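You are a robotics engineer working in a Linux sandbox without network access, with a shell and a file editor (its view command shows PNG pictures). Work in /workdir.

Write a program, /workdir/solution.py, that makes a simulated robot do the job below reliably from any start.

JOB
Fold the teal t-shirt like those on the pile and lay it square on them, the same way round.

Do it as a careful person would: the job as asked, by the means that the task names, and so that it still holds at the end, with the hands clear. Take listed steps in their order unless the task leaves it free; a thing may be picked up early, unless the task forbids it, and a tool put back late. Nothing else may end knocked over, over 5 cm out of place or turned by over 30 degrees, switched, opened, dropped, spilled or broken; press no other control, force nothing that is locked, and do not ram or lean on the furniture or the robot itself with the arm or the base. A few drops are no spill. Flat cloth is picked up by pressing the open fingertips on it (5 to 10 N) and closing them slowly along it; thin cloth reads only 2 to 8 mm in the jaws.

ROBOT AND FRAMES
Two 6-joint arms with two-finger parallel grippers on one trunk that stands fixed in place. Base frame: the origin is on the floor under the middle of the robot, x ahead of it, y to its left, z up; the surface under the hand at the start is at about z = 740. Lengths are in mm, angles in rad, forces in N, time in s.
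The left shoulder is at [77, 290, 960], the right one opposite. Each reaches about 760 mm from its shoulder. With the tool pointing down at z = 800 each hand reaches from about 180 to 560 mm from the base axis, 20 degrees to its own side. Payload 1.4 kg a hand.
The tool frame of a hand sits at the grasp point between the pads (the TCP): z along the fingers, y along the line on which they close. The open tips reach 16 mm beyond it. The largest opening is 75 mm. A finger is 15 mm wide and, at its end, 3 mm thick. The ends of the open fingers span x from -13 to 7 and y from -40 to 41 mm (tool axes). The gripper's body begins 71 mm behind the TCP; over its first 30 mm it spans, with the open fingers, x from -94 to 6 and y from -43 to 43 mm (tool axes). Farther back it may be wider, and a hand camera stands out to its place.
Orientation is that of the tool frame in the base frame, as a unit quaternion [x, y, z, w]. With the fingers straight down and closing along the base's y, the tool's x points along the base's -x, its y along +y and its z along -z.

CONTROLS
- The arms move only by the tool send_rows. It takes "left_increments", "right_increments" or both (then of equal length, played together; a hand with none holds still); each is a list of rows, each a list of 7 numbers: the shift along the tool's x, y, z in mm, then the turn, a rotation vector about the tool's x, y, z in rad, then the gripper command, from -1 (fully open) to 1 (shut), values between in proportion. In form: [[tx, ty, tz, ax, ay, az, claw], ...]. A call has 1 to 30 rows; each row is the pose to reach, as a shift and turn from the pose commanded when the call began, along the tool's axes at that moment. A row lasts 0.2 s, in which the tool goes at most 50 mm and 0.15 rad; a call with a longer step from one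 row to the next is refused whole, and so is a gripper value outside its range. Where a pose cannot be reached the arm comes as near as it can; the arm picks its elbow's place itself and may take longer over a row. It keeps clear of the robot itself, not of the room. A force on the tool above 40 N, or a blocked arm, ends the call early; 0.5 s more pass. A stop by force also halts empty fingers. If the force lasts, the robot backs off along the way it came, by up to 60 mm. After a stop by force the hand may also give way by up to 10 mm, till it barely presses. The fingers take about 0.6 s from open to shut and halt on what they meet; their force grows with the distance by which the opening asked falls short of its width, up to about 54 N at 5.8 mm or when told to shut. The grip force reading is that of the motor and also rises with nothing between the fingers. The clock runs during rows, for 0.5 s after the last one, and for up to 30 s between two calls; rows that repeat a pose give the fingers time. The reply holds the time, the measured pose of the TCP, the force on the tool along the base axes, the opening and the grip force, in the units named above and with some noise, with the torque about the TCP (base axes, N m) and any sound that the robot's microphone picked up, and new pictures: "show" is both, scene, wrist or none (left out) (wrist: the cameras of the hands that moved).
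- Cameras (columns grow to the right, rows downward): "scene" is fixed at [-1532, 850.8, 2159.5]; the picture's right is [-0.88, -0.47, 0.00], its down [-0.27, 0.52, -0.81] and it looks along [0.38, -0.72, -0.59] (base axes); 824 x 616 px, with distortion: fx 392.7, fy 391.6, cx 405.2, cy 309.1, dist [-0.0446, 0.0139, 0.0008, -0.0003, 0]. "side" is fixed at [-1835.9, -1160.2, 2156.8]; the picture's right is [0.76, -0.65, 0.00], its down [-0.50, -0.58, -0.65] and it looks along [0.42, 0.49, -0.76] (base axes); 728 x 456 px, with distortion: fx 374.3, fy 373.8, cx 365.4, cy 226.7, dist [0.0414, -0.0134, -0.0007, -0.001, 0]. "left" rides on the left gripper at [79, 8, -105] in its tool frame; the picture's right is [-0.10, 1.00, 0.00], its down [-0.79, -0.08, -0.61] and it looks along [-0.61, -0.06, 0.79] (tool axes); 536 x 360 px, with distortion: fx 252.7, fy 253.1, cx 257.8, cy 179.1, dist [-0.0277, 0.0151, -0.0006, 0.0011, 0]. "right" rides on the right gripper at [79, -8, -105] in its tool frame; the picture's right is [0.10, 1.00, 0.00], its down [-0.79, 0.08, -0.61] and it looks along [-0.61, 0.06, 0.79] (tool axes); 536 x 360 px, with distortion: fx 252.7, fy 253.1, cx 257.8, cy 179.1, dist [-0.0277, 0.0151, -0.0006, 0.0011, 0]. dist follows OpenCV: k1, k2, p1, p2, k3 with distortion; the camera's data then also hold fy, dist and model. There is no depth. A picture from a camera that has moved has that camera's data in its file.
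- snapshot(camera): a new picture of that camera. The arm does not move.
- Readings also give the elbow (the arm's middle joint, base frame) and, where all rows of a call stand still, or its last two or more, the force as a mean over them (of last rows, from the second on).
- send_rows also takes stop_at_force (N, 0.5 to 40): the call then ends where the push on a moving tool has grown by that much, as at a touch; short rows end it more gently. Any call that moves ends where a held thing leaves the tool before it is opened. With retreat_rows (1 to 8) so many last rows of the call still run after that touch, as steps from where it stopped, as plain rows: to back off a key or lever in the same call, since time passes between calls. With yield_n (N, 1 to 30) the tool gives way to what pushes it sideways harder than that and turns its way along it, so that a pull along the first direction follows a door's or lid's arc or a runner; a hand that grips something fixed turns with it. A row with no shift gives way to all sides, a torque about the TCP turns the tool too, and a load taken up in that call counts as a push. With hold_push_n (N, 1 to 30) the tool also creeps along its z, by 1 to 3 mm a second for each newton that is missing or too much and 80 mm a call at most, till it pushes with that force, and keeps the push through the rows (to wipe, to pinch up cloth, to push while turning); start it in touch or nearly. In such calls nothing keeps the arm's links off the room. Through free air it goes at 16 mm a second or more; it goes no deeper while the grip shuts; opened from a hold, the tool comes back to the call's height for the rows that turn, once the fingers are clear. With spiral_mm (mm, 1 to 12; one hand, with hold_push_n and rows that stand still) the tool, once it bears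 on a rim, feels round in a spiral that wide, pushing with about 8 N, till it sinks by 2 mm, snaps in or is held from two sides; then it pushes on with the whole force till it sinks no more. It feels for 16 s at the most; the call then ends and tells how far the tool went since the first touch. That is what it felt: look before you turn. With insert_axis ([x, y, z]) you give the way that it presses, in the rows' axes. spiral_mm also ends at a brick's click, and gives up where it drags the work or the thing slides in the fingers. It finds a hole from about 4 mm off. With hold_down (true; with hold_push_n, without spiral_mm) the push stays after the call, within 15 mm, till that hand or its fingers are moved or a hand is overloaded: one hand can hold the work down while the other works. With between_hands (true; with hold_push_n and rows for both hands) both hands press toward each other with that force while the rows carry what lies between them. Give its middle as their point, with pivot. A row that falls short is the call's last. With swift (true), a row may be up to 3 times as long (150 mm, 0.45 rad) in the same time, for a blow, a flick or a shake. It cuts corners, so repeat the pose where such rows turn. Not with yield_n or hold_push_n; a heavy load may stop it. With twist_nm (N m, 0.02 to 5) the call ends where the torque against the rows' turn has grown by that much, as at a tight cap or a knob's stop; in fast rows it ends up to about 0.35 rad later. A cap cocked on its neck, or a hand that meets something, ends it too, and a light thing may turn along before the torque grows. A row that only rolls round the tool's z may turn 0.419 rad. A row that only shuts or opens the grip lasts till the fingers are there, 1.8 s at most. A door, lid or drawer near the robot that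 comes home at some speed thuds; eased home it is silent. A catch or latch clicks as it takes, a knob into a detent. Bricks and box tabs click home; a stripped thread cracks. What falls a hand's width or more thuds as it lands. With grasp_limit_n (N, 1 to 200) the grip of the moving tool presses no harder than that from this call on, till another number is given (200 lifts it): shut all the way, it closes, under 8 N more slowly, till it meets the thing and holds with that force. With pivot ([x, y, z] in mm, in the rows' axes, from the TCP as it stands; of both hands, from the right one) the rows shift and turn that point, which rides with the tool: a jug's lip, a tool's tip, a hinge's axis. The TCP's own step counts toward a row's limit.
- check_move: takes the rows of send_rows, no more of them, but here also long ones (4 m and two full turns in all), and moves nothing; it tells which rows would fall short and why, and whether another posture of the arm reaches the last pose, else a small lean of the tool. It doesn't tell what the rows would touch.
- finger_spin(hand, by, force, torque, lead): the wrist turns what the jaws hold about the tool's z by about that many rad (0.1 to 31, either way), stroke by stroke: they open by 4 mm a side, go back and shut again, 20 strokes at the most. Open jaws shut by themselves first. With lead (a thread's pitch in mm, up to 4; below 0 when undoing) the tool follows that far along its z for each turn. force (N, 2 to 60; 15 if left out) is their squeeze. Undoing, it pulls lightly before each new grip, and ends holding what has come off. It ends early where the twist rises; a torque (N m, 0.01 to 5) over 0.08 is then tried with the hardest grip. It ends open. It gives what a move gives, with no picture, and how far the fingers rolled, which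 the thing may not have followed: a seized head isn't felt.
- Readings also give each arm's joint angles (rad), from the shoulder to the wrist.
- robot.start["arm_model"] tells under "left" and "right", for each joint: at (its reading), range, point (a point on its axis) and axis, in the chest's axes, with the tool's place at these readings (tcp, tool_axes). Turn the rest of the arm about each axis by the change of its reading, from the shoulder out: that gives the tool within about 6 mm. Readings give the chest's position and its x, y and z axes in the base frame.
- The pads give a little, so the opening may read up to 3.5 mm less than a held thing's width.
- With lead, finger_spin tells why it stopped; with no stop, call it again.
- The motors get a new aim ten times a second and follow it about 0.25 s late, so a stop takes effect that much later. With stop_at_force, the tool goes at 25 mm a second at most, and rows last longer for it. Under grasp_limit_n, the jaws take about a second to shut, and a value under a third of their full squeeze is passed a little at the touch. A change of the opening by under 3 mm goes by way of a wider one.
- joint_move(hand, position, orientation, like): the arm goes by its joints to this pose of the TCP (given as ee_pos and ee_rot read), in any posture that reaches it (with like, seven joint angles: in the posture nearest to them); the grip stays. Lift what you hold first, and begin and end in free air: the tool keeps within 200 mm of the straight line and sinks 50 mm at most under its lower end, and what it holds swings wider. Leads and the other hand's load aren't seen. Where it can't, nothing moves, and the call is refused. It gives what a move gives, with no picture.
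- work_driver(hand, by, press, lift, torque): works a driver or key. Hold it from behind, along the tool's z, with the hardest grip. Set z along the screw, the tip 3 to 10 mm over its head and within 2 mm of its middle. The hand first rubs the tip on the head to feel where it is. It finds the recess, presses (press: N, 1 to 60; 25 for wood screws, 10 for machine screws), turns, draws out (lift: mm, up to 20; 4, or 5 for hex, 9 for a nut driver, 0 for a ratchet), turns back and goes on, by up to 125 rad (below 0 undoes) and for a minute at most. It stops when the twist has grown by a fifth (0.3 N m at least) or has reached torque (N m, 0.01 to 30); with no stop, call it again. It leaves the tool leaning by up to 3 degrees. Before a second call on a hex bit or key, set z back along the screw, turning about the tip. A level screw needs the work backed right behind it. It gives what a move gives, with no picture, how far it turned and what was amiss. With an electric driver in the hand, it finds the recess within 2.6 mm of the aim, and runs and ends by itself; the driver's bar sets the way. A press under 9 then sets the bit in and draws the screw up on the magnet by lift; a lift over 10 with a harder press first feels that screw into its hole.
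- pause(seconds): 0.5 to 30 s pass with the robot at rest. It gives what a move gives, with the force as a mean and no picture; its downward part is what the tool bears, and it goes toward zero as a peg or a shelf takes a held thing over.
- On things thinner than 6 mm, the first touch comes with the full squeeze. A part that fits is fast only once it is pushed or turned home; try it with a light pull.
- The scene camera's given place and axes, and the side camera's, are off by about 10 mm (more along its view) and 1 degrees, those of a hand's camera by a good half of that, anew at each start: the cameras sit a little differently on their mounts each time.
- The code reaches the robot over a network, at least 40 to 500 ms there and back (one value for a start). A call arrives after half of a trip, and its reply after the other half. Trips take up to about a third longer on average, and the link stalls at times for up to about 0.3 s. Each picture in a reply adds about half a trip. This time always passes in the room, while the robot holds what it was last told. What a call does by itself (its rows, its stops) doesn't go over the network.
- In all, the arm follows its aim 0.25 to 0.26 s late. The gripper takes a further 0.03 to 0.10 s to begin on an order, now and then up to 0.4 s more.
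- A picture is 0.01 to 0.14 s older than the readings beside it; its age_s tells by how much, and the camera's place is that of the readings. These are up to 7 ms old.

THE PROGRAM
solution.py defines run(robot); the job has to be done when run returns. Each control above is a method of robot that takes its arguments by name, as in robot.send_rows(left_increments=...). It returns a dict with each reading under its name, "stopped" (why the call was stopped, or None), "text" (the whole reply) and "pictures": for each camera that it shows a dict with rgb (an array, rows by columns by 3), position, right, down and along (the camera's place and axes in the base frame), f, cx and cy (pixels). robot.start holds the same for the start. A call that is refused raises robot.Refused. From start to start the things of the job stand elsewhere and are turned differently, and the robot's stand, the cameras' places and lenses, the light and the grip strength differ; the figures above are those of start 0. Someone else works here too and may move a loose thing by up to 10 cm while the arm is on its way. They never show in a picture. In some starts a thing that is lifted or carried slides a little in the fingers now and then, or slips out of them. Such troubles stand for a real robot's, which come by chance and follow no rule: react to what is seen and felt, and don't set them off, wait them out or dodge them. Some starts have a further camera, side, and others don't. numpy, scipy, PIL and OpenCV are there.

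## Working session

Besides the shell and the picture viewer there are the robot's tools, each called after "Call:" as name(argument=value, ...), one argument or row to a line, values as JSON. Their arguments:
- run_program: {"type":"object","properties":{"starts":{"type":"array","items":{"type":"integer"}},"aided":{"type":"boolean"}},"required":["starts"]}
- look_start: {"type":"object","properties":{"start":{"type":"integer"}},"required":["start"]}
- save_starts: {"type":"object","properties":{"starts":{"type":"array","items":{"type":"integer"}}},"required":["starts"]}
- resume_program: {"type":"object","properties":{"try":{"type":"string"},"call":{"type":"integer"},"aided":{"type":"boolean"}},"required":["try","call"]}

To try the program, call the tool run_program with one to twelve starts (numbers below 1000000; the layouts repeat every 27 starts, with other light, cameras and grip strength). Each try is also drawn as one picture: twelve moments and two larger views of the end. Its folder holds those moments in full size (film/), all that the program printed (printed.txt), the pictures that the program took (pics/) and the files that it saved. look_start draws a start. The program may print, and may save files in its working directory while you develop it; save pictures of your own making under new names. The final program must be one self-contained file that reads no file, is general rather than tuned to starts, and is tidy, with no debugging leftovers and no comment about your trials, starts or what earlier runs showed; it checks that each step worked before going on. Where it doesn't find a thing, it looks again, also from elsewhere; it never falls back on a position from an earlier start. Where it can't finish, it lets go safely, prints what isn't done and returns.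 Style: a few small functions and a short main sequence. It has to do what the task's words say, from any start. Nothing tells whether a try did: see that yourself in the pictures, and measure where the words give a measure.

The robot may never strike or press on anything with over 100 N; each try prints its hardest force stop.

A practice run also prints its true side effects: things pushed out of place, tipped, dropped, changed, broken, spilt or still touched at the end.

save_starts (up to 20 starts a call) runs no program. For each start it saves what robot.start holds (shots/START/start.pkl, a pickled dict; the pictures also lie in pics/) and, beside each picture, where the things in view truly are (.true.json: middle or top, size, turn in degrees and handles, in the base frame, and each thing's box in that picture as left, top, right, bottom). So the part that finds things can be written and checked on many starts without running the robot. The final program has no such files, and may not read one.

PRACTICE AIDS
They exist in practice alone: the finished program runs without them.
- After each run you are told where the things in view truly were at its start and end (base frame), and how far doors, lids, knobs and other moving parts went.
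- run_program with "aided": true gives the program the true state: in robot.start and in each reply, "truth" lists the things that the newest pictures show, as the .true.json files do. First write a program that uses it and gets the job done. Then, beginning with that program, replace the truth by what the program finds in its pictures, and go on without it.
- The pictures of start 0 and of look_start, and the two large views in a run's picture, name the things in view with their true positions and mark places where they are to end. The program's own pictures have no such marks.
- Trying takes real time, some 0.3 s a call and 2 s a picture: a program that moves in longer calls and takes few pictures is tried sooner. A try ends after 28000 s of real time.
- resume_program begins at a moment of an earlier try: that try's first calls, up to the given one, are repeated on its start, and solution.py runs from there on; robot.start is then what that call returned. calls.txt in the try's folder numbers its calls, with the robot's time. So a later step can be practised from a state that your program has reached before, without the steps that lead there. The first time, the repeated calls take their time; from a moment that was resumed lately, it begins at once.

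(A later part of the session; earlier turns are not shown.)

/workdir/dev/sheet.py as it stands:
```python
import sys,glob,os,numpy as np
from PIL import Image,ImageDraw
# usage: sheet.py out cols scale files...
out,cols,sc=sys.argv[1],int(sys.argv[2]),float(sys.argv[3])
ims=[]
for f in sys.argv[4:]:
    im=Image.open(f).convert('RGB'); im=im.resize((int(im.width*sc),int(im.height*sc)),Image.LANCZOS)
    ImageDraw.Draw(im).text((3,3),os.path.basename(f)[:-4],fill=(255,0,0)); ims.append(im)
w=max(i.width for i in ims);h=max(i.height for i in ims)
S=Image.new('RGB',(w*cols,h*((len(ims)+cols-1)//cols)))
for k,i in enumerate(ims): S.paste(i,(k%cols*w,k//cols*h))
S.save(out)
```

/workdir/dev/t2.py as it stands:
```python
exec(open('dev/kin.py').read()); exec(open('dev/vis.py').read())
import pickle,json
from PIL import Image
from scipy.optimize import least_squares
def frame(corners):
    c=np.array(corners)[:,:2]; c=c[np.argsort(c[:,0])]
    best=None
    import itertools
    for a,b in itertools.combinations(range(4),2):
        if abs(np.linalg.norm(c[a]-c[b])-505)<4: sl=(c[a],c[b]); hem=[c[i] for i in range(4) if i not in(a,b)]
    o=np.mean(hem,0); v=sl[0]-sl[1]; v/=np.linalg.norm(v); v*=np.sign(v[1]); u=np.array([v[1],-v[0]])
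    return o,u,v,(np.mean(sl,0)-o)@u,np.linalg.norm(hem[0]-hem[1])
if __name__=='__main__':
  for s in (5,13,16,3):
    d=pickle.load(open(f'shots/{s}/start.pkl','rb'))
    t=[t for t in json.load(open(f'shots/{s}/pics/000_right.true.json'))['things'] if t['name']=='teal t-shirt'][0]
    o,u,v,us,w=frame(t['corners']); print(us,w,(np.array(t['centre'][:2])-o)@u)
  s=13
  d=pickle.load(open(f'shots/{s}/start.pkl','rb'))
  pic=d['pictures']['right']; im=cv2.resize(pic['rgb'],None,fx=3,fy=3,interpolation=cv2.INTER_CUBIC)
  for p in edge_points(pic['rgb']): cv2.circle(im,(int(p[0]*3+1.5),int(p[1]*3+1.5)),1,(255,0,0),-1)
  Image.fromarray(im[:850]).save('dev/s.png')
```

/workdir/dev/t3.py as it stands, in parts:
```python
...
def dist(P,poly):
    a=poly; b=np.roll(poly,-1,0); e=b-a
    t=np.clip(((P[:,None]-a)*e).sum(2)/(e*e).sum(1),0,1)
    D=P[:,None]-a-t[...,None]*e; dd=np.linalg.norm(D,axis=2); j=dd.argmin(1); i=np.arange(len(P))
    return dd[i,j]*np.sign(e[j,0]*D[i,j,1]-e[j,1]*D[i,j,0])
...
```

```bash
cd /workdir; mkdir -p src; cat > src/a_head.py <<'E'
"""Folds the teal t-shirt like those on the pile and lays it square on them."""
from collections import namedtuple

import cv2
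import numpy as np
from scipy.ndimage import gaussian_filter1d, map_coordinates
from scipy.optimize import least_squares
from scipy.spatial.transform import Rotation

TABLE = 740.0       # height of the work top, mm
TIP = 16.0          # the fingertips lie this far beyond the TCP
OPEN = 75.0         # widest opening of the jaws
UP = np.array([0.0, 0.0, 1.0])

# Half outlines as (along, across) in mm: the flat shirt from its hem, a folded one from its middle.
SHIRT_HALF = [(0, 166.5), (262, 166), (246, 208), (346.5, 252.5), (377.5, 200), (404, 150),
              (435, 70), (448, 52.5), (437, 30), (432, 0)]
FOLDED_HALF = [(-114.5, 94.5), (92, 94.5), (101, 70), (114.5, 52.5), (103, 30), (98, 0)]

Pose = namedtuple("Pose", "tip axes gap")       # fingertips' middle, tool axes, opening
Camera = namedtuple("Camera", "matrix dist axes place")
View = namedtuple("View", "hand joints picture")


class Trouble(Exception):
    """A step that did not work and cannot be mended."""


# ---------------------------------------------------------------- geometry

def turn(vector):
    """Rotation matrix of a rotation vector."""
    return cv2.Rodrigues(np.asarray(vector, float))[0]


def turn_between(a, b):
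    """Rotation vector that takes the axes a to the axes b."""
    return Rotation.from_matrix(b @ a.T).as_rotvec()


def heading(degrees):
    return np.array([np.cos(np.radians(degrees)), np.sin(np.radians(degrees)), 0.0])


def pointing(yaw, lean=0.0, toward=None):
    """Tool axes: fingers down and turned by yaw, then with the tips leaning toward a heading."""
    tilt = np.radians(lean) * np.cross(heading(yaw if toward is None else toward), UP)
    return turn(tilt) @ turn(np.radians(yaw) * UP) @ np.diag([-1.0, 1.0, -1.0])


class Frame(namedtuple("Frame", "x y yaw")):
    """Where a thing lies: its origin and the heading of its collar."""

    def at(self, along, across, height=0.0):
        origin = np.array([self.x, self.y, TABLE + height])
        return origin + along * heading(self.yaw) + across * heading(self.yaw + 90)

    def local(self, points):
        axes = np.array([heading(self.yaw)[:2], heading(self.yaw + 90)[:2]])
        return (np.asarray(points)[..., :2] - [self.x, self.y]) @ axes.T


def mirrored(half):
    half = np.array(half, float)
    return np.vstack([half, half[-2::-1] * [1, -1]])


def outside(points, outline):
    """Signed distance of points from an outline, positive outside it."""
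    side = np.roll(outline, -1, 0) - outline
    offset = points[:, None] - outline
    share = np.clip((offset * side).sum(2) / (side * side).sum(1), 0, 1)
    distance = np.linalg.norm(offset - share[..., None] * side, axis=2).min(1)
    spans = (offset[..., 1] > 0) != (offset[..., 1] > side[:, 1])
    left = (side[:, 0] * offset[..., 1] - side[:, 1] * offset[..., 0]) * side[:, 1] > 0
    return np.where((spans & left).sum(1) % 2, -distance, distance)


SHIRT = mirrored(SHIRT_HALF)
FOLDED = mirrored(FOLDED_HALF)

E
cat > src/b_arms.py <<'E'

# ---------------------------------------------------------------- arms

class Hand:
    """One arm: its kinematics, its calibration and the pose that it was last given."""
    JOINTS = [0, 1, 3, 4, 5, 6]
    FRICTION_LAG = np.radians([0.35, 1.2, 1.0, 0.8, 0.7, 0.7])

    def __init__(self, start, side):
        model = start["arm_model"][side]
        chest, origin = np.array(start["chest axes"]).T, np.array(start["chest position"])
        self.side, self.sign = side, 1 if side == "left" else -1
        self.zero, self.range, points, axes = (
            np.array(model[key])[self.JOINTS] for key in ("at", "range", "point", "axis"))
        self.points, self.hinges = points @ chest.T + origin, axes @ chest.T
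        self.tcp = chest @ model["tcp"] + origin
        self.tool = Rotation.from_matrix(chest @ np.array(model["tool_axes"]).T).as_matrix()
        self.offset = np.zeros(6)       # true joint angles less the read ones
        self.mount = np.zeros(6)        # turn and shift of the camera on its mount
        self.gap = OPEN
        self.restart(start)

    def restart(self, reply):
        """Takes the measured pose for the commanded one."""
        self.joints, self.lead = self.read_joints(reply), np.zeros(6)
        self.sent = self.forward(self.joints)[:2]

    def read_joints(self, reply):
        return np.array(reply[self.side + "_joint angles"])[self.JOINTS]

    def forward(self, joints):
        """TCP, tool axes, and the joints' points and axes."""
        spin, shift, points, hinges = np.eye(3), np.zeros(3), [], []
        for point, hinge, angle in zip(self.points, self.hinges, joints - self.zero):
            points.append(spin @ point + shift)
            hinges.append(spin @ hinge)
            spin = spin @ turn(hinge * angle)
            shift = points[-1] - spin @ point
        return spin @ self.tcp + shift, spin @ self.tool, np.array(points), np.array(hinges)

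    def pose_at(self, joints):
        tcp, axes = self.forward(joints + self.offset)[:2]
        return Pose(tcp + TIP * axes[:, 2], axes, self.gap)

    @property
    def pose(self):
        return self.pose_at(self.joints)

    def solve(self, pose, joints=None, margin=0.04):
        """The joint readings that truly give a pose, and by how much they miss it."""
        joints = self.joints if joints is None else joints
        low, high = self.range[:, 0] + margin, self.range[:, 1] - margin
        low[2] += 0.1
        high[2] -= 0.1
        for _ in range(40):
            tcp, axes, points, hinges = self.forward(joints + self.offset)
            tip = tcp + TIP * axes[:, 2]
            miss = np.r_[pose.tip - tip, 100 * turn_between(axes, pose.axes)]
            slopes = np.vstack([np.cross(hinges, tip - points).T, 100 * hinges.T])
            for _ in range(2):
                step = np.linalg.solve(slopes.T @ slopes + 30 * np.eye(6), slopes.T @ miss)
                slopes[:, ((joints <= low) & (step < 0)) | ((joints >= high) & (step > 0))] = 0
            longest = np.abs(step).max()
            joints = np.clip(joints + step * min(1, 0.3 / (longest + 1e-9)), low, high)
            if longest < 3e-4:
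                break
        return joints, np.linalg.norm(miss)

    def command(self, pose):
        """The pose to send for a true one: calibrated, and led so as to overcome friction."""
        joints = self.solve(pose)[0]
        self.lead = np.clip(self.lead + 4 * (joints - self.joints),
                            -self.FRICTION_LAG, self.FRICTION_LAG)
        self.joints, self.gap = joints, pose.gap
        return (*self.forward(joints + self.lead)[:2], pose.gap)

    def camera(self, view):
        """The camera of a view, where it truly was."""
        picture = view.picture
        read_tcp, read_axes = self.forward(view.joints)[:2]
        tcp, axes = self.forward(view.joints + self.offset)[:2]
        looks = np.array([picture["right"], picture["down"], picture["along"]]).T
        place = read_axes.T @ (picture["position"] - read_tcp) + self.mount[3:]
        matrix = np.array([[picture["f"], 0, picture["cx"]],
                           [0, picture.get("fy", picture["f"]), picture["cy"]], [0, 0, 1]])
        return Camera(matrix, np.array(picture.get("dist", np.zeros(5)), float),
                      axes @ turn(self.mount[:3]) @ read_axes.T @ looks, tcp + axes @ place)


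def between(a, b, share):
    return Pose(a[0] + share * (b[0] - a[0]), turn(share * turn_between(a[1], b[1])) @ a[1],
                a[2] + share * (b[2] - a[2]))


def rows_needed(a, b, step, spin):
    return int(np.ceil(max(np.linalg.norm(b[0] - a[0]) / step,
                           np.linalg.norm(turn_between(a[1], b[1])) / spin, 1e-6)))


class Arms:
    """Moves the two hands together through true poses."""

    def __init__(self, robot):
        self.robot, self.reply = robot, robot.start
        self.left, self.right = Hand(robot.start, "left"), Hand(robot.start, "right")
        self.hands = (self.left, self.right)

    def move(self, routes, step=32.0, rows=1, rest=0, look=False):
        """Leads each hand through its list of poses, `step` mm a row; returns its views if asked."""
        last = {hand: hand.pose for hand in routes}
        sent = {hand: [(*hand.sent, hand.gap)] for hand in routes}
        for goals in zip(*routes.values()):
            goals = dict(zip(routes, goals))
            count = max(rows, *(rows_needed(last[h], goals[h], step, 0.11) for h in routes))
            for k in range(1, count + 1):
                aims = {h: h.command(between(last[h], goals[h], k / count)) for h in routes}
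                parts = max(rows_needed(sent[h][-1], aims[h], 48, 0.145) for h in routes)
                for hand, path in sent.items():
                    path += [between(path[-1], aims[hand], (n + 1) / parts) for n in range(parts)]
            last = goals
        paths = {hand: path[1:] + path[-1:] * rest for hand, path in sent.items()}
        total = len(next(iter(paths.values())))
        for first in range(0, total, 30):
            self.send({hand: path[first:first + 30] for hand, path in paths.items()},
                      "wrist" if look and first + 30 >= total else "none")
        return self.views(routes) if look else None

    def send(self, paths, show):
        rows = {}
        for hand, path in paths.items():
            tcp, axes = hand.sent
            rows[hand.side + "_increments"] = [
                [*(axes.T @ (p - tcp)).tolist(), *(axes.T @ turn_between(axes, r)).tolist(),
                 float(np.clip(1 - 2 * gap / OPEN, -1, 1))] for p, r, gap in path]
            hand.sent = path[-1][:2]
        self.reply = self.robot.send_rows(show=show, **rows)
        if self.reply["stopped"] or "out of reach" in self.reply["text"]:
            for hand in paths:
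                hand.restart(self.reply)
            raise Trouble(self.reply["stopped"] or "a hand could not get where it had to")

    def views(self, hands):
        return [View(hand, hand.read_joints(self.reply), self.reply["pictures"][hand.side])
                for hand in hands]

    def snapshot(self, hand):
        self.reply = self.robot.snapshot(camera=hand.side)
        return self.views([hand])[0]

    def measured(self, hand):
        """The hand's true pose by the last readings."""
        pose = hand.pose_at(hand.read_joints(self.reply))
        return pose._replace(gap=self.reply[hand.side + "_gripper_width"])

E
cat > src/c_see.py <<'E'

# ---------------------------------------------------------------- seeing

def tealness(rgb):
    smooth = cv2.GaussianBlur(rgb.astype(np.float32), (0, 0), 0.8)
    return (smooth[..., 1] - smooth[..., 0]) / (smooth[..., 1] + smooth[..., 0] + 10)


def cloth_mask(rgb):
    return cv2.morphologyEx((tealness(rgb) > 0.12).astype(np.uint8), cv2.MORPH_OPEN, np.ones((3, 3)))


def cloth_edges(rgb):
    """For each teal patch, the sub-pixel points where it meets the bright table."""
    red, steps, patches = rgb[..., 0].astype(np.float32), np.arange(-5, 5.1, 0.5), []
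    for contour in cv2.findContours(cloth_mask(rgb), cv2.RETR_EXTERNAL, cv2.CHAIN_APPROX_NONE)[0]:
        if len(contour) < 60:
            continue
        line = gaussian_filter1d(contour[:, 0].astype(float), 2, axis=0, mode="wrap")
        normal = (np.roll(line, -1, 0) - np.roll(line, 1, 0))[:, ::-1] * [-1, 1]
        normal /= np.linalg.norm(normal, axis=1, keepdims=True) + 1e-9
        probes = line[:, None] + normal[:, None] * steps[:, None]
        level = map_coordinates(red, [probes[..., 1], probes[..., 0]], order=1, mode="nearest")
        inner, outer = level[:, :3].mean(1), level[:, -4:].mean(1)
        dark = np.clip((outer[:, None] - level) / np.maximum(outer - inner, 1)[:, None], 0, 1)
        clear = ((outer > 1.7 * inner) & (outer > 90) & (line > 6).all(1)
                 & (line < [red.shape[1] - 7, red.shape[0] - 7]).all(1))
        if clear.sum() > 12:
            patches.append((line + normal * (0.5 * dark.sum(1) - 5.25)[:, None])[clear])
    return patches


def rays(camera, pixels):
    """Lines of sight through pixels, in the camera's axes."""
    flat = cv2.undistortPoints(np.asarray(pixels, float).reshape(-1, 1, 2), camera.matrix, camera.dist)
    return np.c_[flat[:, 0], np.ones(len(flat))]


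def on_level(camera, sights, height):
    """Where lines of sight meet the level `height` above the table."""
    sights = sights @ camera.axes.T
    return camera.place + sights * ((TABLE + height - camera.place[2]) / np.minimum(sights[:, 2:], -0.05))


def pixels_of(camera, points):
    local = (np.asarray(points, float) - camera.place) @ camera.axes
    flat = local[..., :2] / np.maximum(local[..., 2:], 1e-3)
    square = np.minimum((flat ** 2).sum(-1, keepdims=True), 4)
    flat = flat * (1 + camera.dist[0] * square + camera.dist[1] * square ** 2)
    return flat * np.diag(camera.matrix)[:2] + camera.matrix[:2, 2]


def fingertips(views):
    """Pixels of the two open fingertips: the tops of what is dark grey in all of a hand's views."""
    dark = np.all([(tealness(v.picture["rgb"]) < 0.08) & (v.picture["rgb"].max(2) < 110)
                   for v in views], axis=0)
    dark = np.argwhere(cv2.morphologyEx(dark.astype(np.uint8), cv2.MORPH_OPEN, np.ones((3, 3))))[:, ::-1]
    hand, tips = views[0].hand, []
    pose = hand.pose_at(views[0].joints)
    for side in (-1, 1):
        expected = pixels_of(hand.camera(views[0]), pose.tip + side * 40 * pose.axes[:, 1])
        near = dark[(np.abs(dark - expected) < 55).all(1)]
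        if not len(near):
            raise Trouble("the fingers do not show in the hand's camera")
        top = near[:, 1].min()
        tips.append((near[near[:, 1] <= top + 2, 0].mean(), top - 0.5))
    return np.array(tips)


def thinned(points, most):
    return points[np.linspace(0, len(points) - 1, min(most, len(points))).astype(int)]


def edge_sights(view, wanted, height, most=60):
    """Lines of sight to the edges of those teal patches whose points on the level are `wanted`."""
    camera = view.hand.camera(view)
    patches = [rays(camera, patch) for patch in cloth_edges(view.picture["rgb"])]
    patches = [p for p in patches if wanted(on_level(camera, p, height))]
    return thinned(np.vstack(patches), most) if patches else np.zeros((0, 3))


def guess_shirt(views):
    """The flat shirt's rough place: where its outline best meets the teal edges."""
    points = thinned(np.vstack([on_level(v.hand.camera(v), edge_sights(v, len, 3), 3) for v in views]), 200)
    points = points[np.linalg.norm(points[:, :2], axis=1) < 1000]
    if len(points) < 40:
        return None
    middle = np.median(points, axis=0)
    fits = []
    for yaw in range(0, 360, 30):
        for aside in (0, 150):
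            origin = middle - 240 * heading(yaw) + aside * heading(90)
            fits.append(least_squares(lambda x: outside(Frame(*x).local(points), SHIRT), [*origin[:2], yaw],
                                      loss="cauchy", f_scale=25, max_nfev=15))
    x, y, yaw = min(fits, key=lambda fit: fit.cost).x
    return Frame(x, y, (yaw + 180) % 360 - 180)


def shirt_sights(view, shirt, slack):
    return edge_sights(view, lambda p: np.median(outside(shirt.local(p), SHIRT)) < slack, 3)


def outline_misses(view, sights, shirt):
    camera = view.hand.camera(view)
    points = on_level(camera, sights, 3)
    return outside(shirt.local(points), SHIRT) * 300 / np.linalg.norm(points - camera.place, axis=1)


def calibrate(hands, views, shirt):
    """Fits the joints' offsets, the cameras' mounts and the shirt's place to all the views.

    Returns the shirt's frame and the worst view's miss in mm."""
    scale = np.r_[[0.045] * 6, [0.01] * 3, [7.0] * 3]
    own = {hand: [v for v in views if v.hand is hand] for hand in hands}
    tips = {hand: rays(hand.camera(own[hand][0]), fingertips(own[hand])) for hand in hands}
    sights = [shirt_sights(view, shirt, 60) for view in views]

    def misses(x, spread):
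        terms = [x[:24]]
        for hand, part in zip(hands, x[:24].reshape(2, 12)):
            hand.offset, hand.mount = np.split(part * scale, 2)
            view = own[hand][-1]
            camera, pose = hand.camera(view), hand.pose_at(view.joints)
            place, ways = (camera.place - pose.tip) @ pose.axes, tips[hand] @ camera.axes.T @ pose.axes
            found = (place - ways * place[2] / ways[:, 2:])[:, :2]
            terms.append(2 * (found - [[2.5, -40.3], [2.5, 40.3]]).ravel())
            terms.append((pose.tip - TIP * pose.axes[:, 2] - hand.forward(view.joints)[0]) / 4)
        edge = np.concatenate([outline_misses(v, s, Frame(*x[24:])) for v, s in zip(views, sights)])
        return np.concatenate(terms + [np.sign(edge) * np.sqrt(np.log1p((edge / spread) ** 2))])

    x = np.r_[np.zeros(24), shirt]
    for spread in (25, 6, 2):
        x = least_squares(misses, x, args=(spread,), max_nfev=10).x
    misses(x, 2)
    shirt = Frame(*x[24:])
    return shirt, max(np.median(np.abs(outline_misses(v, s, shirt))) for v, s in zip(views, sights) if len(s))

E
cat > dev/t8.py <<'E'
import pickle,time,sys
for f in 'a_head b_arms c_see'.split(): exec(open(f'src/{f}.py').read())
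exec(open('dev/t2.py').read().split("from scipy.optimize import least_squares")[1].split("if __name__")[0])
np.set_printoptions(linewidth=200,suppress=True)
for s in (0,27,54,3,16,21):
    st=pickle.load(open(f'runs/006_start{s}/start.pkl','rb'))
    hands=[Hand(st,'left'),Hand(st,'right')]; views=[]
    for h,o in zip(hands,(13,0)):
        for i in (0,6,5,8):
            r=pickle.load(open(f'runs/006_start{s}/cal{i+o:02d}.pkl','rb')); views.append(View(h,h.read_joints(r),r['pictures'][h.side]))
    t=time.time(); g=guess_shirt(views); t1=time.time()-t
    sh,m=calibrate(hands,views,g)
    o,u,v,_,_=frame([t for t in r['truth'] if t['name']=='teal t-shirt'][0]['corners'])
    print(s,np.round(g),np.round(sh,1),'true',o,np.degrees(np.arctan2(u[1],u[0])).round(1),'miss %.2f'%m,'%.1f %.1f'%(t1,time.time()-t))
    for h in hands: print('    ',np.degrees(h.offset).round(1),h.mount[3:].round(0))
E
python3 dev/t8.py
```

```text
0 [216.  73.  -9.] [201.2  69.7  -6.8] true [207.   69.5] -6.4 miss 0.76 1.0 5.9
     [ 0.2  0.6 -0.6  1.2  1.2  3.2] [-9. -2.  9.]
     [-0.6  1.3 -1.   2.9 -0.3 -2.2] [-7. -5.  2.]
27 [212.  79.  -9.] [201.1  70.1  -6.9] true [207.   69.5] -6.4 miss 0.61 1.2 7.1
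     [ 0.3  0.5 -0.5  1.3  1.3  3.5] [ 1.  1. -8.]
     [-0.5  1.4 -1.5  3.2 -0.4 -2. ] [ 5. -1. -2.]
54 [211.  73.  -8.] [200.6  70.   -6.9] true [207.   69.5] -6.4 miss 0.59 1.3 6.7
     [ 0.3  0.4 -0.4  1.2  1.3  3.2] [-7. -4.  4.]
     [-0.8  1.4 -1.   2.7 -0.4 -2.1] [-9.  2. 14.]
3 [240.  88.   5.] [259.9  85.9   5.4] true [258.   86.5] 5.9 miss 0.43 0.8 5.6
     [ 0.6 -0.4  0.4 -1.9  0.6  1.9] [-3.  1. -1.]
     [-0.1  0.2 -0.3 -0.1 -0.1 -0.3] [-1. -6. -3.]
16 [248. 109.   2.] [267.5 118.8   0.8] true [264.5 117.5] 1.4 miss 0.64 1.1 5.9
     [ 0.3  0.2 -0.4 -0.9  0.6 -1.7] [-10.   3.   7.]
     [-0.5 -0.7  1.  -1.1 -1.   1.9] [-5.  6.  2.]
21 [258. -42.   9.] [223.  -29.9   5.4] true [234. -35.] 6.6 miss 0.78 1.3 6.9
     [ 0.2  0.3  0.1  1.   1.2 -2. ] [-6. -5. -0.]
     [-1.3  1.5 -1.3  4.9 -2.3 -1.2] [12. -1. -6.]
```

```bash
cd /workdir; cat > dev/harness.py <<'E'

import pickle, time, os
np.set_printoptions(precision=1, suppress=True, linewidth=200)
def log(*a):
    with open('log.txt', 'a') as f: print(*a, file=f)
class Spy:
    def __init__(s, robot, n=0): s.r, s.n, s.start, s.last = robot, n, robot.start, robot.start
    def __getattr__(s, k):
        def f(**kw):
            t = time.time(); r = getattr(s.r, k)(**kw); s.n += 1
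            if 'clock' in r: s.last = r
            extra = [l for l in r['text'].split('\n') if not l.startswith(('left_', 'right_', 'chest', 'clock')) and 'joints allow' not in l]
            log(f"[{s.n}] {k} t={r.get('clock')} real {time.time()-t:.0f}", *[f"{h[0]}:{r[h+'_ee_pos']} F{r[h+'_wrist_force']} w{r[h+'_gripper_width']}" for h in ('left', 'right') if h + '_increments' in kw and 'clock' in r], *extra)
            return r
        return f
def state(arms, tag=''):
    log('   ', tag, *[f"{h.side[0]} aim {h.pose.tip} err {arms.measured(h).tip - h.pose.tip} rot {np.degrees(turn_between(h.pose.axes, arms.measured(h).axes))}" for h in arms.hands])
def truth(arms):
    for t in arms.robot.last.get('truth', []):
        if t['name'] == 'teal t-shirt': log('    truth', {k: v for k, v in t.items() if k not in ('box', 'name')})
def mark(arms, name, **kw):
    pickle.dump(dict(hands=[h.__dict__ for h in arms.hands], n=arms.robot.n, **{k: tuple(v) if isinstance(v, Frame) else v for k, v in kw.items()}), open(f'mark_{name}.pkl', 'wb'))
    log('MARK', name, 'call', arms.robot.n)
def resume(robot, path):
    d = pickle.load(open(path, 'rb')); arms = Arms.__new__(Arms)
    arms.robot, arms.reply = Spy(robot, d['n']), robot.start
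    arms.hands = arms.left, arms.right = Hand.__new__(Hand), Hand.__new__(Hand)
    for h, v in zip(arms.hands, d['hands']): h.__dict__.update(v)
    return arms, d
NSHOT = [0]
def keep(views, name):
    for v in views:
        NSHOT[0] += 1
        pickle.dump((tuple(v.hand.camera(v)), v.picture['rgb'], v.hand.side), open(f'v{NSHOT[0]:02d}_{name}_{v.hand.side[0]}.pkl', 'wb'))
        cv2.imwrite(f'v{NSHOT[0]:02d}_{name}_{v.hand.side[0]}.png', v.picture['rgb'][..., ::-1])
    return views
E
cat > dev/x1.py <<'E'

def reachable(hand, tip, yaw, gap, lean=0, toward=None):
    for extra in range(0, 70, 5):
        pose = Pose(np.array(tip, float), pointing(yaw, lean + extra, toward), gap)
        if hand.solve(pose, hand.zero)[1] < 1: return pose
    raise Trouble('out of reach')
def raised(pose, by, gap=None):
    return Pose(pose.tip + by * UP, pose.axes, pose.gap if gap is None else gap)
def survey(arms):
    views = []
    for x, y, yaw, lean in ((330, 150, 0, 0), (390, 240, 45, 0), (420, 270, 90, 10)):
        views += arms.move({h: [Pose(np.array([x, h.sign * y + 40, 935.]), pointing(-h.sign * yaw, lean), OPEN)] for h in arms.hands}, rest=2, look=True)
        state(arms)
    shirt, miss = calibrate(arms.hands, views, guess_shirt(views))
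    log('shirt', np.array(shirt), miss)
    return shirt
def overview(arms, name, y=40):
    v = arms.move({h: [Pose(np.array([410, h.sign * 250 + y, 935.]), pointing(-h.sign * 90, 10), OPEN)] for h in arms.hands}, rest=2, look=True)
    truth(arms)
    return keep(v, name)
def slide(arms, shirt, goal):
    def stand(h, f, z): return reachable(h, f.at(160, h.sign * 120, z), f.yaw, OPEN, 10)
    arms.move({h: [stand(h, shirt, 120), stand(h, shirt, 25)] for h in arms.hands}); state(arms, 'above')
    keep(arms.move({h: [stand(h, shirt, -6)] for h in arms.hands}, step=10, rest=1, look=True), 'press'); state(arms, 'press')
    keep(arms.move({h: [stand(h, Frame(*(np.array(shirt) + (np.array(goal) - shirt) * t)), -6) for t in (.25, .5, .75, 1)] for h in arms.hands}, step=15, look=True), 'slid'); state(arms, 'slid')
    arms.move({h: [raised(h.pose, 40), raised(h.pose, 130)] for h in arms.hands})
def refit(views, shirt):
    for slack, sc in ((100, 20), (20, 3)):
        s = [shirt_sights(v, shirt, slack) for v in views]
        f = least_squares(lambda x: np.concatenate([outline_misses(v, k, Frame(*x)) for v, k in zip(views, s)]), shirt, loss='cauchy', f_scale=sc)
        shirt = Frame(*f.x)
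    log('refit', np.array(shirt), np.percentile(np.abs(f.fun), [50, 90, 100]))
    return shirt
def fold_side(arms, shirt, near, gap=40):
    far = arms.left if near is arms.right else arms.right
    s = near.sign; LINE = 92
    spots = {near: (322, 242), far: (45, 166)}
    def at(h, v, z, g, lean=0):
        if h is near: return reachable(h, shirt.at(spots[h][0], s * v, z), shirt.yaw, g, 10)
        return Pose(shirt.at(spots[h][0], s * v, z), pointing(shirt.yaw, lean, shirt.yaw + 90 * s), g)
    mid = {h: spots[h][1] - gap / 2 + 3 for h in spots}
    arms.move({h: [at(h, mid[h], 130, gap), at(h, mid[h], 25, gap)] for h in spots}); state(arms, 'above')
    keep(arms.move({h: [at(h, mid[h], -14, gap)] for h in spots}, step=12, rest=1, look=True), 'press'); state(arms, 'press')
    held = {h: mid[h] - gap / 2 for h in spots}
    keep(arms.move({h: [at(h, held[h], -14, 0)] for h in spots}, rows=7, rest=1, look=True), 'pinch'); state(arms, 'pinch')
    def arc(h, a):
        r = held[h] - LINE
        return at(h, LINE + r * np.cos(a), 8 + 0.8 * r * np.sin(a) + 6 * a / np.pi, 0, 35 * a / np.pi)
    keep(arms.move({h: [arc(h, a) for a in np.radians([10, 25, 40, 55, 70, 90])] for h in spots}, step=20, look=True), 'half'); state(arms, 'half')
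    keep(arms.move({h: [arc(h, a) for a in np.radians([110, 125, 140, 155, 170, 180])] for h in spots}, step=20, look=True), 'over'); state(arms, 'over')
    keep(arms.move({h: [h.pose._replace(gap=gap)] for h in spots}, rows=3, look=True), 'open')
    arms.move({h: [raised(h.pose, 50), raised(h.pose, 120)] for h in spots})
E
cat > dev/m1.py <<'E'
def run(robot):
    arms = Arms(Spy(robot))
    shirt = survey(arms); truth(arms)
    goal = Frame(195, 70, 0)
    slide(arms, shirt, goal)
    shirt = refit(overview(arms, 'slid', 70), goal)
    mark(arms, 'slid', shirt=shirt)
    fold_side(arms, shirt, arms.right)
    overview(arms, 'fold1', 70)
    mark(arms, 'fold1', shirt=shirt)
E
cat > dev/mk.sh <<'E'
#!/bin/bash
cd /workdir; cat src/a_head.py src/b_arms.py src/c_see.py dev/harness.py "$@" > solution.py; python3 -m py_compile solution.py; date
E
dev/mk.sh dev/x1.py dev/m1.py
```

```text
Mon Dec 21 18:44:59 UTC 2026
```

Call:
run_program(
  starts=[0,24,19],
  aided=true,
)

```text
start 0: the program crashed; ended at 36 s after 10 calls; force stops 0; side effects: lw tee is still touched; picture: runs/007_start0/film.png
truly, at the start (base frame, mm): teal t-shirt middle [437.0, 44.0, 742.0]; folded teal t-shirt middle [410.0, -393.0, 792.0], turned -72.0 degrees; folded teal t-shirt middle [421.0, -392.0, 771.0], turned -71.0 degrees; folded teal t-shirt middle [413.0, -387.0, 750.0], turned -73.0 degrees
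truly, at the end (base frame, mm): teal t-shirt middle [439.0, 49.0, 743.0]; folded teal t-shirt middle [413.0, -387.0, 750.0], turned -73.0 degrees; folded teal t-shirt middle [421.0, -392.0, 771.0], turned -71.0 degrees; folded teal t-shirt middle [410.0, -393.0, 792.0], turned -72.0 degrees
Traceback (most recent call last):
  File "solution.py", line 468, in run
    fold_side(arms, shirt, arms.right)
    ~~~~~~~~~^^^^^^^^^^^^^^^^^^^^^^^^^
  File "solution.py", line 451, in fold_side
    keep(arms.move({h: [at(h, mid[h], -14, gap)] for h in spots}, step=12, rest=1, look=True), 'press'); state(arms, 'press')
         ~~~~~~~~~^^^^^^^^^^^^^^^^^^^^^^^^^^^^^^^^^^^^^^^^^^^^^^^^^^^^^^^^^^^^^^^^^^^^^^^^^^^
  File "solution.py", line 205, in move
    self.send({hand: path[first:first + 30] for hand, path in paths.items()},
    ~~~~~~~~~^^^^^^^^^^^^^^^^^^^^^^^^^^^^^^^^^^^^^^^^^^^^^^^^^^^^^^^^^^^^^^^^
  File "solution.py", line 221, in send
    raise Trouble(self.reply["stopped"] or "a hand could not get where it had to")
<run_path>.Trouble: a hand could not get where it had to

start 24: the program crashed; ended at 40 s after 10 calls; force stops 0; side effects: none; picture: runs/007_start24/film.png
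truly, at the start (base frame, mm): teal t-shirt middle [497.0, 159.0, 742.0]; folded teal t-shirt middle [452.0, -328.0, 792.0], turned -66.0 degrees; folded teal t-shirt middle [462.0, -330.0, 771.0], turned -65.0 degrees; folded teal t-shirt middle [455.0, -326.0, 750.0], turned -67.0 degrees
truly, at the end (base frame, mm): teal t-shirt middle [446.0, 80.0, 742.0]; folded teal t-shirt middle [462.0, -330.0, 771.0], turned -65.0 degrees; folded teal t-shirt middle [455.0, -326.0, 750.0], turned -67.0 degrees; folded teal t-shirt middle [452.0, -328.0, 792.0], turned -66.0 degrees
Traceback (most recent call last):
  File "solution.py", line 468, in run
    fold_side(arms, shirt, arms.right)
    ~~~~~~~~~^^^^^^^^^^^^^^^^^^^^^^^^^
  File "solution.py", line 451, in fold_side
    keep(arms.move({h: [at(h, mid[h], -14, gap)] for h in spots}, step=12, rest=1, look=True), 'press'); state(arms, 'press')
         ~~~~~~~~~^^^^^^^^^^^^^^^^^^^^^^^^^^^^^^^^^^^^^^^^^^^^^^^^^^^^^^^^^^^^^^^^^^^^^^^^^^^
  File "solution.py", line 205, in move
    self.send({hand: path[first:first + 30] for hand, path in paths.items()},
    ~~~~~~~~~^^^^^^^^^^^^^^^^^^^^^^^^^^^^^^^^^^^^^^^^^^^^^^^^^^^^^^^^^^^^^^^^
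  File "solution.py", line 221, in send
    raise Trouble(self.reply["stopped"] or "a hand could not get where it had to")
<run_path>.Trouble: a hand could not get where it had to

start 19: the program crashed; ended at 34 s after 9 calls; force stops 0; side effects: none; picture: runs/007_start19/film.png
truly, at the start (base frame, mm): teal t-shirt middle [438.0, 126.0, 742.0]; folded teal t-shirt middle [294.0, -314.0, 792.0], turned -103.0 degrees; folded teal t-shirt middle [303.0, -325.0, 771.0], turned -102.0 degrees; folded teal t-shirt middle [298.0, -316.0, 750.0], turned -104.0 degrees
truly, at the end (base frame, mm): teal t-shirt middle [433.0, 97.0, 743.0]; folded teal t-shirt middle [294.0, -314.0, 792.0], turned -103.0 degrees; folded teal t-shirt middle [303.0, -325.0, 771.0], turned -102.0 degrees; folded teal t-shirt middle [298.0, -316.0, 750.0], turned -104.0 degrees; reactor leaflet middle [625.0, -254.0, 543.0], turned -90.0 degrees
Traceback (most recent call last):
  File "solution.py", line 468, in run
    fold_side(arms, shirt, arms.right)
    ~~~~~~~~~^^^^^^^^^^^^^^^^^^^^^^^^^
  File "solution.py", line 450, in fold_side
    arms.move({h: [at(h, mid[h], 130, gap), at(h, mid[h], 25, gap)] for h in spots}); state(arms, 'above')
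    ~~~~~~~~~^^^^^^^^^^^^^^^^^^^^^^^^^^^^^^^^^^^^^^^^^^^^^^^^^^^^^^^^^^^^^^^^^^^^^^^
  File "solution.py", line 205, in move
    self.send({hand: path[first:first + 30] for hand, path in paths.items()},
    ~~~~~~~~~^^^^^^^^^^^^^^^^^^^^^^^^^^^^^^^^^^^^^^^^^^^^^^^^^^^^^^^^^^^^^^^^
  File "solution.py", line 221, in send
    raise Trouble(self.reply["stopped"] or "a hand could not get where it had to")
<run_path>.Trouble: stopped in row 17 (left hand): the arm was blocked (arm near the other arm); the commanded pose is now the measured one
```

```bash
cd /workdir; cut -c1-230 runs/007_start24/log.txt
```

```text
[1] send_rows t=1.8 real 4 l:[331.4, 191.5, 948.1] F[0.8, -1.2, 0.6] w75.2 r:[331.5, -110.0, 951.3] F[-2.4, -2.3, -1.2] w75.0
     l aim [330. 190. 935.] err [ 1.1  1.9 -3.6] rot [ 0.5  0.4 -0. ] r aim [ 330. -110.  935.] err [1.7 0.4 0.6] rot [-0.1  0.2 -0. ]
[2] send_rows t=4.8 real 5 l:[388.6, 280.7, 948.8] F[-2.2, -0.1, -1.1] w75.2 r:[388.9, -200.4, 950.7] F[-3.6, -0.2, -1.3] w75.0
     l aim [390. 280. 935.] err [-1.1  0.2 -2.4] rot [0.1 0.3 0.1] r aim [ 390. -200.  935.] err [-1.5 -0.4 -0.4] rot [-0.1  0.1  0.1]
[3] send_rows t=7.9 real 4 l:[419.0, 311.7, 950.7] F[-2.6, -1.2, -0.5] w75.2 r:[418.4, -232.8, 946.9] F[1.9, 0.8, 0.2] w75.0
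     l aim [420. 310. 935.] err [-0.7 -1.1 -0.4] rot [-0.   0.1  0.2] r aim [ 420. -230.  935.] err [-2.3 -0.5 -4.1] rot [-0.1  0.8 -0.3]
shirt [265.  189.2  -8.6] 0.6148024091173308
    truth {'centre': [497.0, 159.0, 742.0], 'corners': [[577.0, -106.0, 743.0], [644.0, 394.0, 743.0], [290.0, 355.0, 742.0], [246.0, 25.0, 742.0]], 'top_z': 749.0}
[4] send_rows t=21.6 real 11 l:[429.3, 289.7, 776.3] F[-0.7, 0.3, 1.2] w75.2 r:[403.6, 57.3, 790.4] F[0.8, 0.5, 0.4] w75.0
    above l aim [441.1 284.  765. ] err [-11.2  -1.1  -3.1] rot [-0.2  2.  -0.1] r aim [405.3  46.7 765. ] err [-8.1 -3.  -2.1] rot [-1.2  1.3  0.5]
[5] send_rows t=23.4 real 16 l:[436.8, 289.3, 756.7] F[-0.6, 0.3, 7.1] w75.1 r:[408.6, 61.6, 764.9] F[0.4, -0.1, 2.7] w75.0
    press l aim [441.1 284.  734. ] err [-4.2 -1.1  8.2] rot [-0.2  0.5  0.1] r aim [405.3  46.7 734. ] err [-3.3  1.3  2.5] rot [-0.1  0.3  0.1]
[6] send_rows t=27.1 real 52 l:[371.3, 195.3, 757.5] F[3.6, 1.3, 4.6] w75.1 r:[365.7, -30.3, 766.3] F[0.6, 2.8, 2.3] w74.9
    slid l aim [355. 190. 734.] err [16.7  0.5  9. ] rot [-0.1 -3.5  0.3] r aim [355. -50. 734.] err [ 5.8 10.5  6.8] rot [ 1.9 -1.4 -0. ]
[7] send_rows t=29.1 real 15 l:[363.1, 194.6, 882.2] F[-0.2, 0.1, -0.2] w75.2 r:[361.7, -34.7, 888.6] F[-0.8, 0.4, -0.7] w75.0
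[8] send_rows t=33.4 real 5 l:[411.6, 326.2, 949.8] F[-2.9, -1.0, -1.7] w75.2 r:[418.6, -177.4, 957.6] F[0.1, 0.3, -0.2] w75.0
    truth {'centre': [446.0, 80.0, 742.0], 'corners': [[550.0, -175.0, 741.0], [563.0, 327.0, 743.0], [243.0, 260.0, 742.0], [207.0, -71.0, 742.0]], 'top_z': 760.0}
refit [208.7  90.   -2.7] [ 2.7  6.8 13.7]
MARK slid call 8
[9] send_rows t=38.5 real 4 l:[247.3, -53.2, 778.3] F[0.1, -0.1, 0.2] w40.2 r:[522.3, -145.1, 789.6] F[0.4, -0.1, 0.5] w40.1
    above l aim [246.7 -61.  765. ] err [-3.4  4.6 -1.5] rot [ 1.1  0.9 -0.2] r aim [ 519.9 -149.7  765. ] err [-9.1 -2.8 -3.1] rot [-0.5  1.5  0. ]
[10] send_rows t=39.7 real 4 l:[248.3, -56.4, 764.3] F[0.9, -0.5, 1.4] w40.2 r:[528.2, -143.2, 774.3] F[0.3, 0.4, 0.8] w40.1 left hand out of reach, approached as far as the arm can: row 2 (row 2: the arm would meet the robot's bo
```

```bash
cd /workdir; for s in 0 19 24; do tail -n 6 runs/007_start$s/log.txt | cut -c1-330 | grep -E "refit|truth|reach|block"; done; cat > dev/top.py <<'E'
import sys,pickle,glob,os
exec(open('/workdir/src/a_head.py').read()); exec(open('/workdir/src/c_see.py').read())
def top(files,h=5,box=(120,740,-560,400),px=1.5):
    X,Y=np.meshgrid(np.arange(box[1],box[0],-px),np.arange(box[3],box[2],-px),indexing='ij'); P=np.dstack([X,Y,X*0+740+h])
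    acc=np.zeros(X.shape+(3,)); W=np.zeros(X.shape)+1e-9
    for f in files:
        cam,rgb,side=pickle.load(open(f,'rb')); cam=Camera(*cam)
        uv=pixels_of(cam,P).astype(np.float32)
        grey=((tealness(rgb)<0.07)&(rgb.max(2)<115)).astype(np.uint8); grey=cv2.dilate(cv2.morphologyEx(grey,cv2.MORPH_OPEN,np.ones((5,5))),np.ones((7,7)))
        ok=cv2.remap((1-grey).astype(np.float32),uv[...,0],uv[...,1],cv2.INTER_NEAREST)*(((P-cam.place)@cam.axes[:,2])>20)
        w=(ok+1e-7*cv2.remap(np.ones(grey.shape,np.float32),uv[...,0],uv[...,1],cv2.INTER_NEAREST))*(300/np.linalg.norm(P-cam.place,axis=2))**10
        acc+=cv2.remap(rgb,uv[...,0],uv[...,1],cv2.INTER_CUBIC)*w[...,None]; W+=w
    im=(acc/W[...,None]).astype(np.uint8)
    for x in range(200,740,100):
        for y in range(-600,400,100): cv2.drawMarker(im,(int((box[3]-y)/px),int((box[1]-x)/px)),(255,0,0),cv2.MARKER_CROSS,5)
    return im
if __name__=='__main__':
    ims=[]
    for g in sys.argv[1:]:
        ims.append(top(sorted(glob.glob(g)),box=(130,720,-260,370),px=1.25))
    cv2.imwrite('/workdir/dev/t.png',np.hstack(ims)[...,::-1])
E
python3 dev/top.py "runs/007_start0/v0[56]*.pkl" "runs/007_start24/v0[56]*.pkl" "runs/007_start19/v0[56]*.pkl"; python3 dev/sheet.py dev/s.png 3 0.9 runs/007_start24/v0[1-6]*.png
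```

```text
    truth {'centre': [439.0, 49.0, 743.0], 'corners': [[518.0, -213.0, 743.0], [578.0, 287.0, 742.0], [225.0, 233.0, 742.0], [208.0, -99.0, 742.0]], 'top_z': 758.0}
refit [195.5  78.   -7. ] [ 2.1  6.5 12. ]
[10] send_rows t=35.5 real 6 l:[223.8, -78.3, 764.2] F[0.0, 1.0, 0.8] w40.0 r:[497.7, -182.7, 760.0] F[0.3, -0.2, 6.7] w39.8 left hand out of reach, approached as far as the arm can: row 3 (row 3: the arm would meet the robot's body; short by 9.0 mm and 0.0 rad)
    truth {'centre': [433.0, 97.0, 743.0], 'corners': [[250.0, -104.0, 742.0], [585.0, -132.0, 742.0], [493.0, 364.0, 742.0], [194.0, 223.0, 742.0]], 'top_z': 756.0}
refit [191.3  48.8  11. ] [ 1.8  6.8 16.3]
[9] send_rows t=33.6 real 4 l:[290.1, -45.1, 886.6] F[1.8, -2.8, 0.9] w42.1 r:[529.0, -126.3, 880.4] F[4.0, 1.2, -0.8] w39.3 left hand out of reach, approached as far as the arm can: row 17 (row 17: the arm would meet the other arm; short by 19.0 mm and 0.07 rad) right hand out of reach, approached as far as the arm can: row 17 
    truth {'centre': [446.0, 80.0, 742.0], 'corners': [[550.0, -175.0, 741.0], [563.0, 327.0, 743.0], [243.0, 260.0, 742.0], [207.0, -71.0, 742.0]], 'top_z': 760.0}
refit [208.7  90.   -2.7] [ 2.7  6.8 13.7]
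[10] send_rows t=39.7 real 4 l:[248.3, -56.4, 764.3] F[0.9, -0.5, 1.4] w40.2 r:[528.2, -143.2, 774.3] F[0.3, 0.4, 0.8] w40.1 left hand out of reach, approached as far as the arm can: row 2 (row 2: the arm would meet the robot's body; short by 5.0 mm and 0.0 rad)
```

View /workdir/dev/t.png

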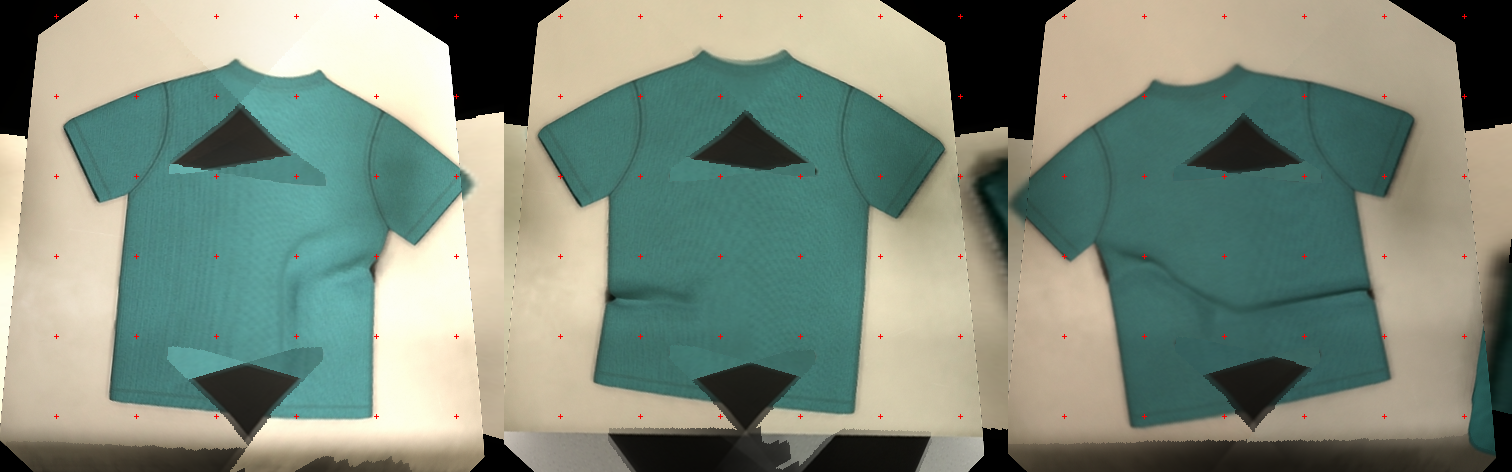

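```bash
cd /workdir; cat > dev/m2.py <<'E'
import re
def run(robot):
    arms = Arms(robot); L, R = arms.hands
    def rows(h, poses):
        p0, R0 = h.sent
        return [[*(R0.T @ (p.tip - TIP * p.axes[:, 2] - p0)).tolist(), *(R0.T @ turn_between(R0, p.axes)).tolist(), -1] for p in poses]
    def first(r):
        m = re.search(r'row (\d+): ([^;]*); short by ([\d.]+)', r['text'])
        return (int(m[1]), m[2][-14:], m[3]) if m else None
    P = lambda x, y, z, *a: Pose(np.array([x, y, z], float), pointing(*a), OPEN)
    arms.move({L: [P(330, 400, 900, 0)], R: [P(380, -200, 850, 0)]})
    for y in (-400, -150, 0, 150):
        for z in (735, 800):
          out = []
          for o in ((0, 0), (0, -15), (0, 15), (0, 30), (90, 0), (90, 30, 90), (90, 20, 0), (90, 45, 0), (90, 65, 0), (-90, 0), (-90, 20, 0), (-90, 45, 0), (-90, 65, 0)):
            if (y > 0 and o[0] < 0) or (y == -400 and z < 800) or (y > -400 and z == 800): continue
            xs = list(range(400, 125, -10))
            f = first(robot.check_move(right_increments=rows(R, [P(400, y, 850, *o)] + [P(x, y, z, *o) for x in xs])))
            out.append(f"{o}:{xs[max(f[0]-2,0)] if f else None}{'' if f and 'body' in f[1] else f}")
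          if out: log(y, z, *out)
    arms.move({L: [P(330, 300, 850, -60)], R: [P(450, -300, 850, 0)]})
    for o in ((0, 0), (0, 30, -90), (-90, 0), (-90, 20, -90), (-90, 40, -90)):
      out = []
      for hx in (240, 280):
        for ro in ((0, 15), (40, 20), (90, 15, 90)):
            vs = list(range(0, 260, 10))
            r = robot.check_move(left_increments=rows(L, [P(hx, 200, 745, *o)] + [P(hx, 0, 745, *o) for v in vs]), right_increments=rows(R, [P(520, -300, 745, *ro)] + [P(520, -150 + v, 745, *ro) for v in vs]))
            f = first(r); out.append(f"{hx}{ro}:{-150 + vs[max(f[0]-2,0)] if f else None}{'' if f and 'other' in f[1] else f}")
      log(o, *out)
E
dev/mk.sh dev/m2.py
```

```text
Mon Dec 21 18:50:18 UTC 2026
```

Call:
run_program(
  starts=[0],
  aided=true,
)

```text
start 0: the program ran to its end; ended at 13 s after 80 calls; force stops 0; side effects: none; picture: runs/008_start0/film.png
truly, at the start (base frame, mm): teal t-shirt middle [437.0, 44.0, 742.0]; folded teal t-shirt middle [410.0, -393.0, 792.0], turned -72.0 degrees; folded teal t-shirt middle [421.0, -392.0, 771.0], turned -71.0 degrees; folded teal t-shirt middle [413.0, -387.0, 750.0], turned -73.0 degrees
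truly, at the end (base frame, mm): teal t-shirt middle [437.0, 44.0, 742.0]; folded teal t-shirt middle [410.0, -393.0, 792.0], turned -72.0 degrees; folded teal t-shirt middle [421.0, -392.0, 771.0], turned -71.0 degrees; folded teal t-shirt middle [413.0, -387.0, 750.0], turned -73.0 degrees
```

```bash
cd /workdir; cat runs/008_start0/log.txt; python3 -c "
from PIL import Image
a=Image.open('shots/0/pics/000_scene.png').crop((60,190,320,420)).resize((780,690),Image.LANCZOS);b=Image.open('shots/0/pics/000_side.png').crop((400,0,640,200)).resize((828,690),Image.LANCZOS)
s=Image.new('RGB',(1608,690));s.paste(a,(0,0));s.paste(b,(780,0));s.resize((1206,518)).save('dev/s.png')"
```

```text
-400 800 (0, 0):160 (0, -15):160 (0, 15):180 (0, 30):230 (90, 0):210 (90, 30, 90):370(5, ' the shoulder)', '12.0') (90, 20, 0):240 (90, 45, 0):320(10, ' the shoulder)', '7.0') (90, 65, 0):400(2, ' the shoulder)', '21.0') (-90, 0):210 (-90, 20, 0):240 (-90, 45, 0):260 (-90, 65, 0):340
-150 735 (0, 0):250 (0, -15):150 (0, 15):290 (0, 30):310 (90, 0):220 (90, 30, 90):220 (90, 20, 0):240 (90, 45, 0):320 (90, 65, 0):400 (-90, 0):250(17, ' the shoulder)', '6.0') (-90, 20, 0):300(12, ' the shoulder)', '6.0') (-90, 45, 0):320(10, ' the shoulder)', '9.0') (-90, 65, 0):400(2, ' the shoulder)', '59.0')
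0 735 (0, 0):250 (0, -15):400(1, ' the shoulder)', '40.0') (0, 15):290 (0, 30):310 (90, 0):220 (90, 30, 90):220 (90, 20, 0):240 (90, 45, 0):320 (90, 65, 0):390 (-90, 0):400(1, ' the shoulder)', '16.0') (-90, 20, 0):400(1, ' the shoulder)', '21.0') (-90, 45, 0):400(1, ' the shoulder)', '20.0') (-90, 65, 0):400(1, ' the shoulder)', '6.0')
150 735 (0, 0):400(1, ' the shoulder)', '104.0') (0, -15):400(1, ' the shoulder)', '154.0') (0, 15):400(1, 'm this posture', '51.0') (0, 30):310 (90, 0):400(1, ' the shoulder)', '116.0') (90, 30, 90):220 (90, 20, 0):400(1, 'm this posture', '62.0') (90, 45, 0):320 (90, 65, 0):380
(0, 0) 240(0, 15):20(19, 'm this posture', '10.0') 240(40, 20):50 240(90, 15, 90):0(17, 'm this posture', '3.0') 280(0, 15):20(19, 'm this posture', '10.0') 280(40, 20):60(23, 'm this posture', '10.0') 280(90, 15, 90):0(17, 'm this posture', '3.0')
(0, 30, -90) 240(0, 15):-150(1, "e robot's body", '17.0') 240(40, 20):-150(1, "e robot's body", '17.0') 240(90, 15, 90):-150(1, "e robot's body", '16.0') 280(0, 15):20(19, 'm this posture', '11.0') 280(40, 20):60(23, 'm is stretched', '5.0') 280(90, 15, 90):10(18, 'm this posture', '11.0')
(-90, 0) 240(0, 15):10 240(40, 20):40 240(90, 15, 90):0(17, 'm this posture', '10.0') 280(0, 15):0 280(40, 20):30 280(90, 15, 90):-10
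(-90, 20, -90) 240(0, 15):20(19, 'm this posture', '11.0') 240(40, 20):60(23, 'm is stretched', '5.0') 240(90, 15, 90):0(17, 'm this posture', '3.0') 280(0, 15):20(19, 'm this posture', '10.0') 280(40, 20):60(23, 'm is stretched', '5.0') 280(90, 15, 90):10(18, 'm this posture', '11.0')
(-90, 40, -90) 240(0, 15):20(19, 'm this posture', '10.0') 240(40, 20):60(23, 'm is stretched', '4.0') 240(90, 15, 90):0(17, 'm this posture', '3.0') 280(0, 15):20(19, 'm this posture', '10.0') 280(40, 20):60(23, 'm is stretched', '4.0') 280(90, 15, 90):0(17, 'm this posture', '3.0')
```

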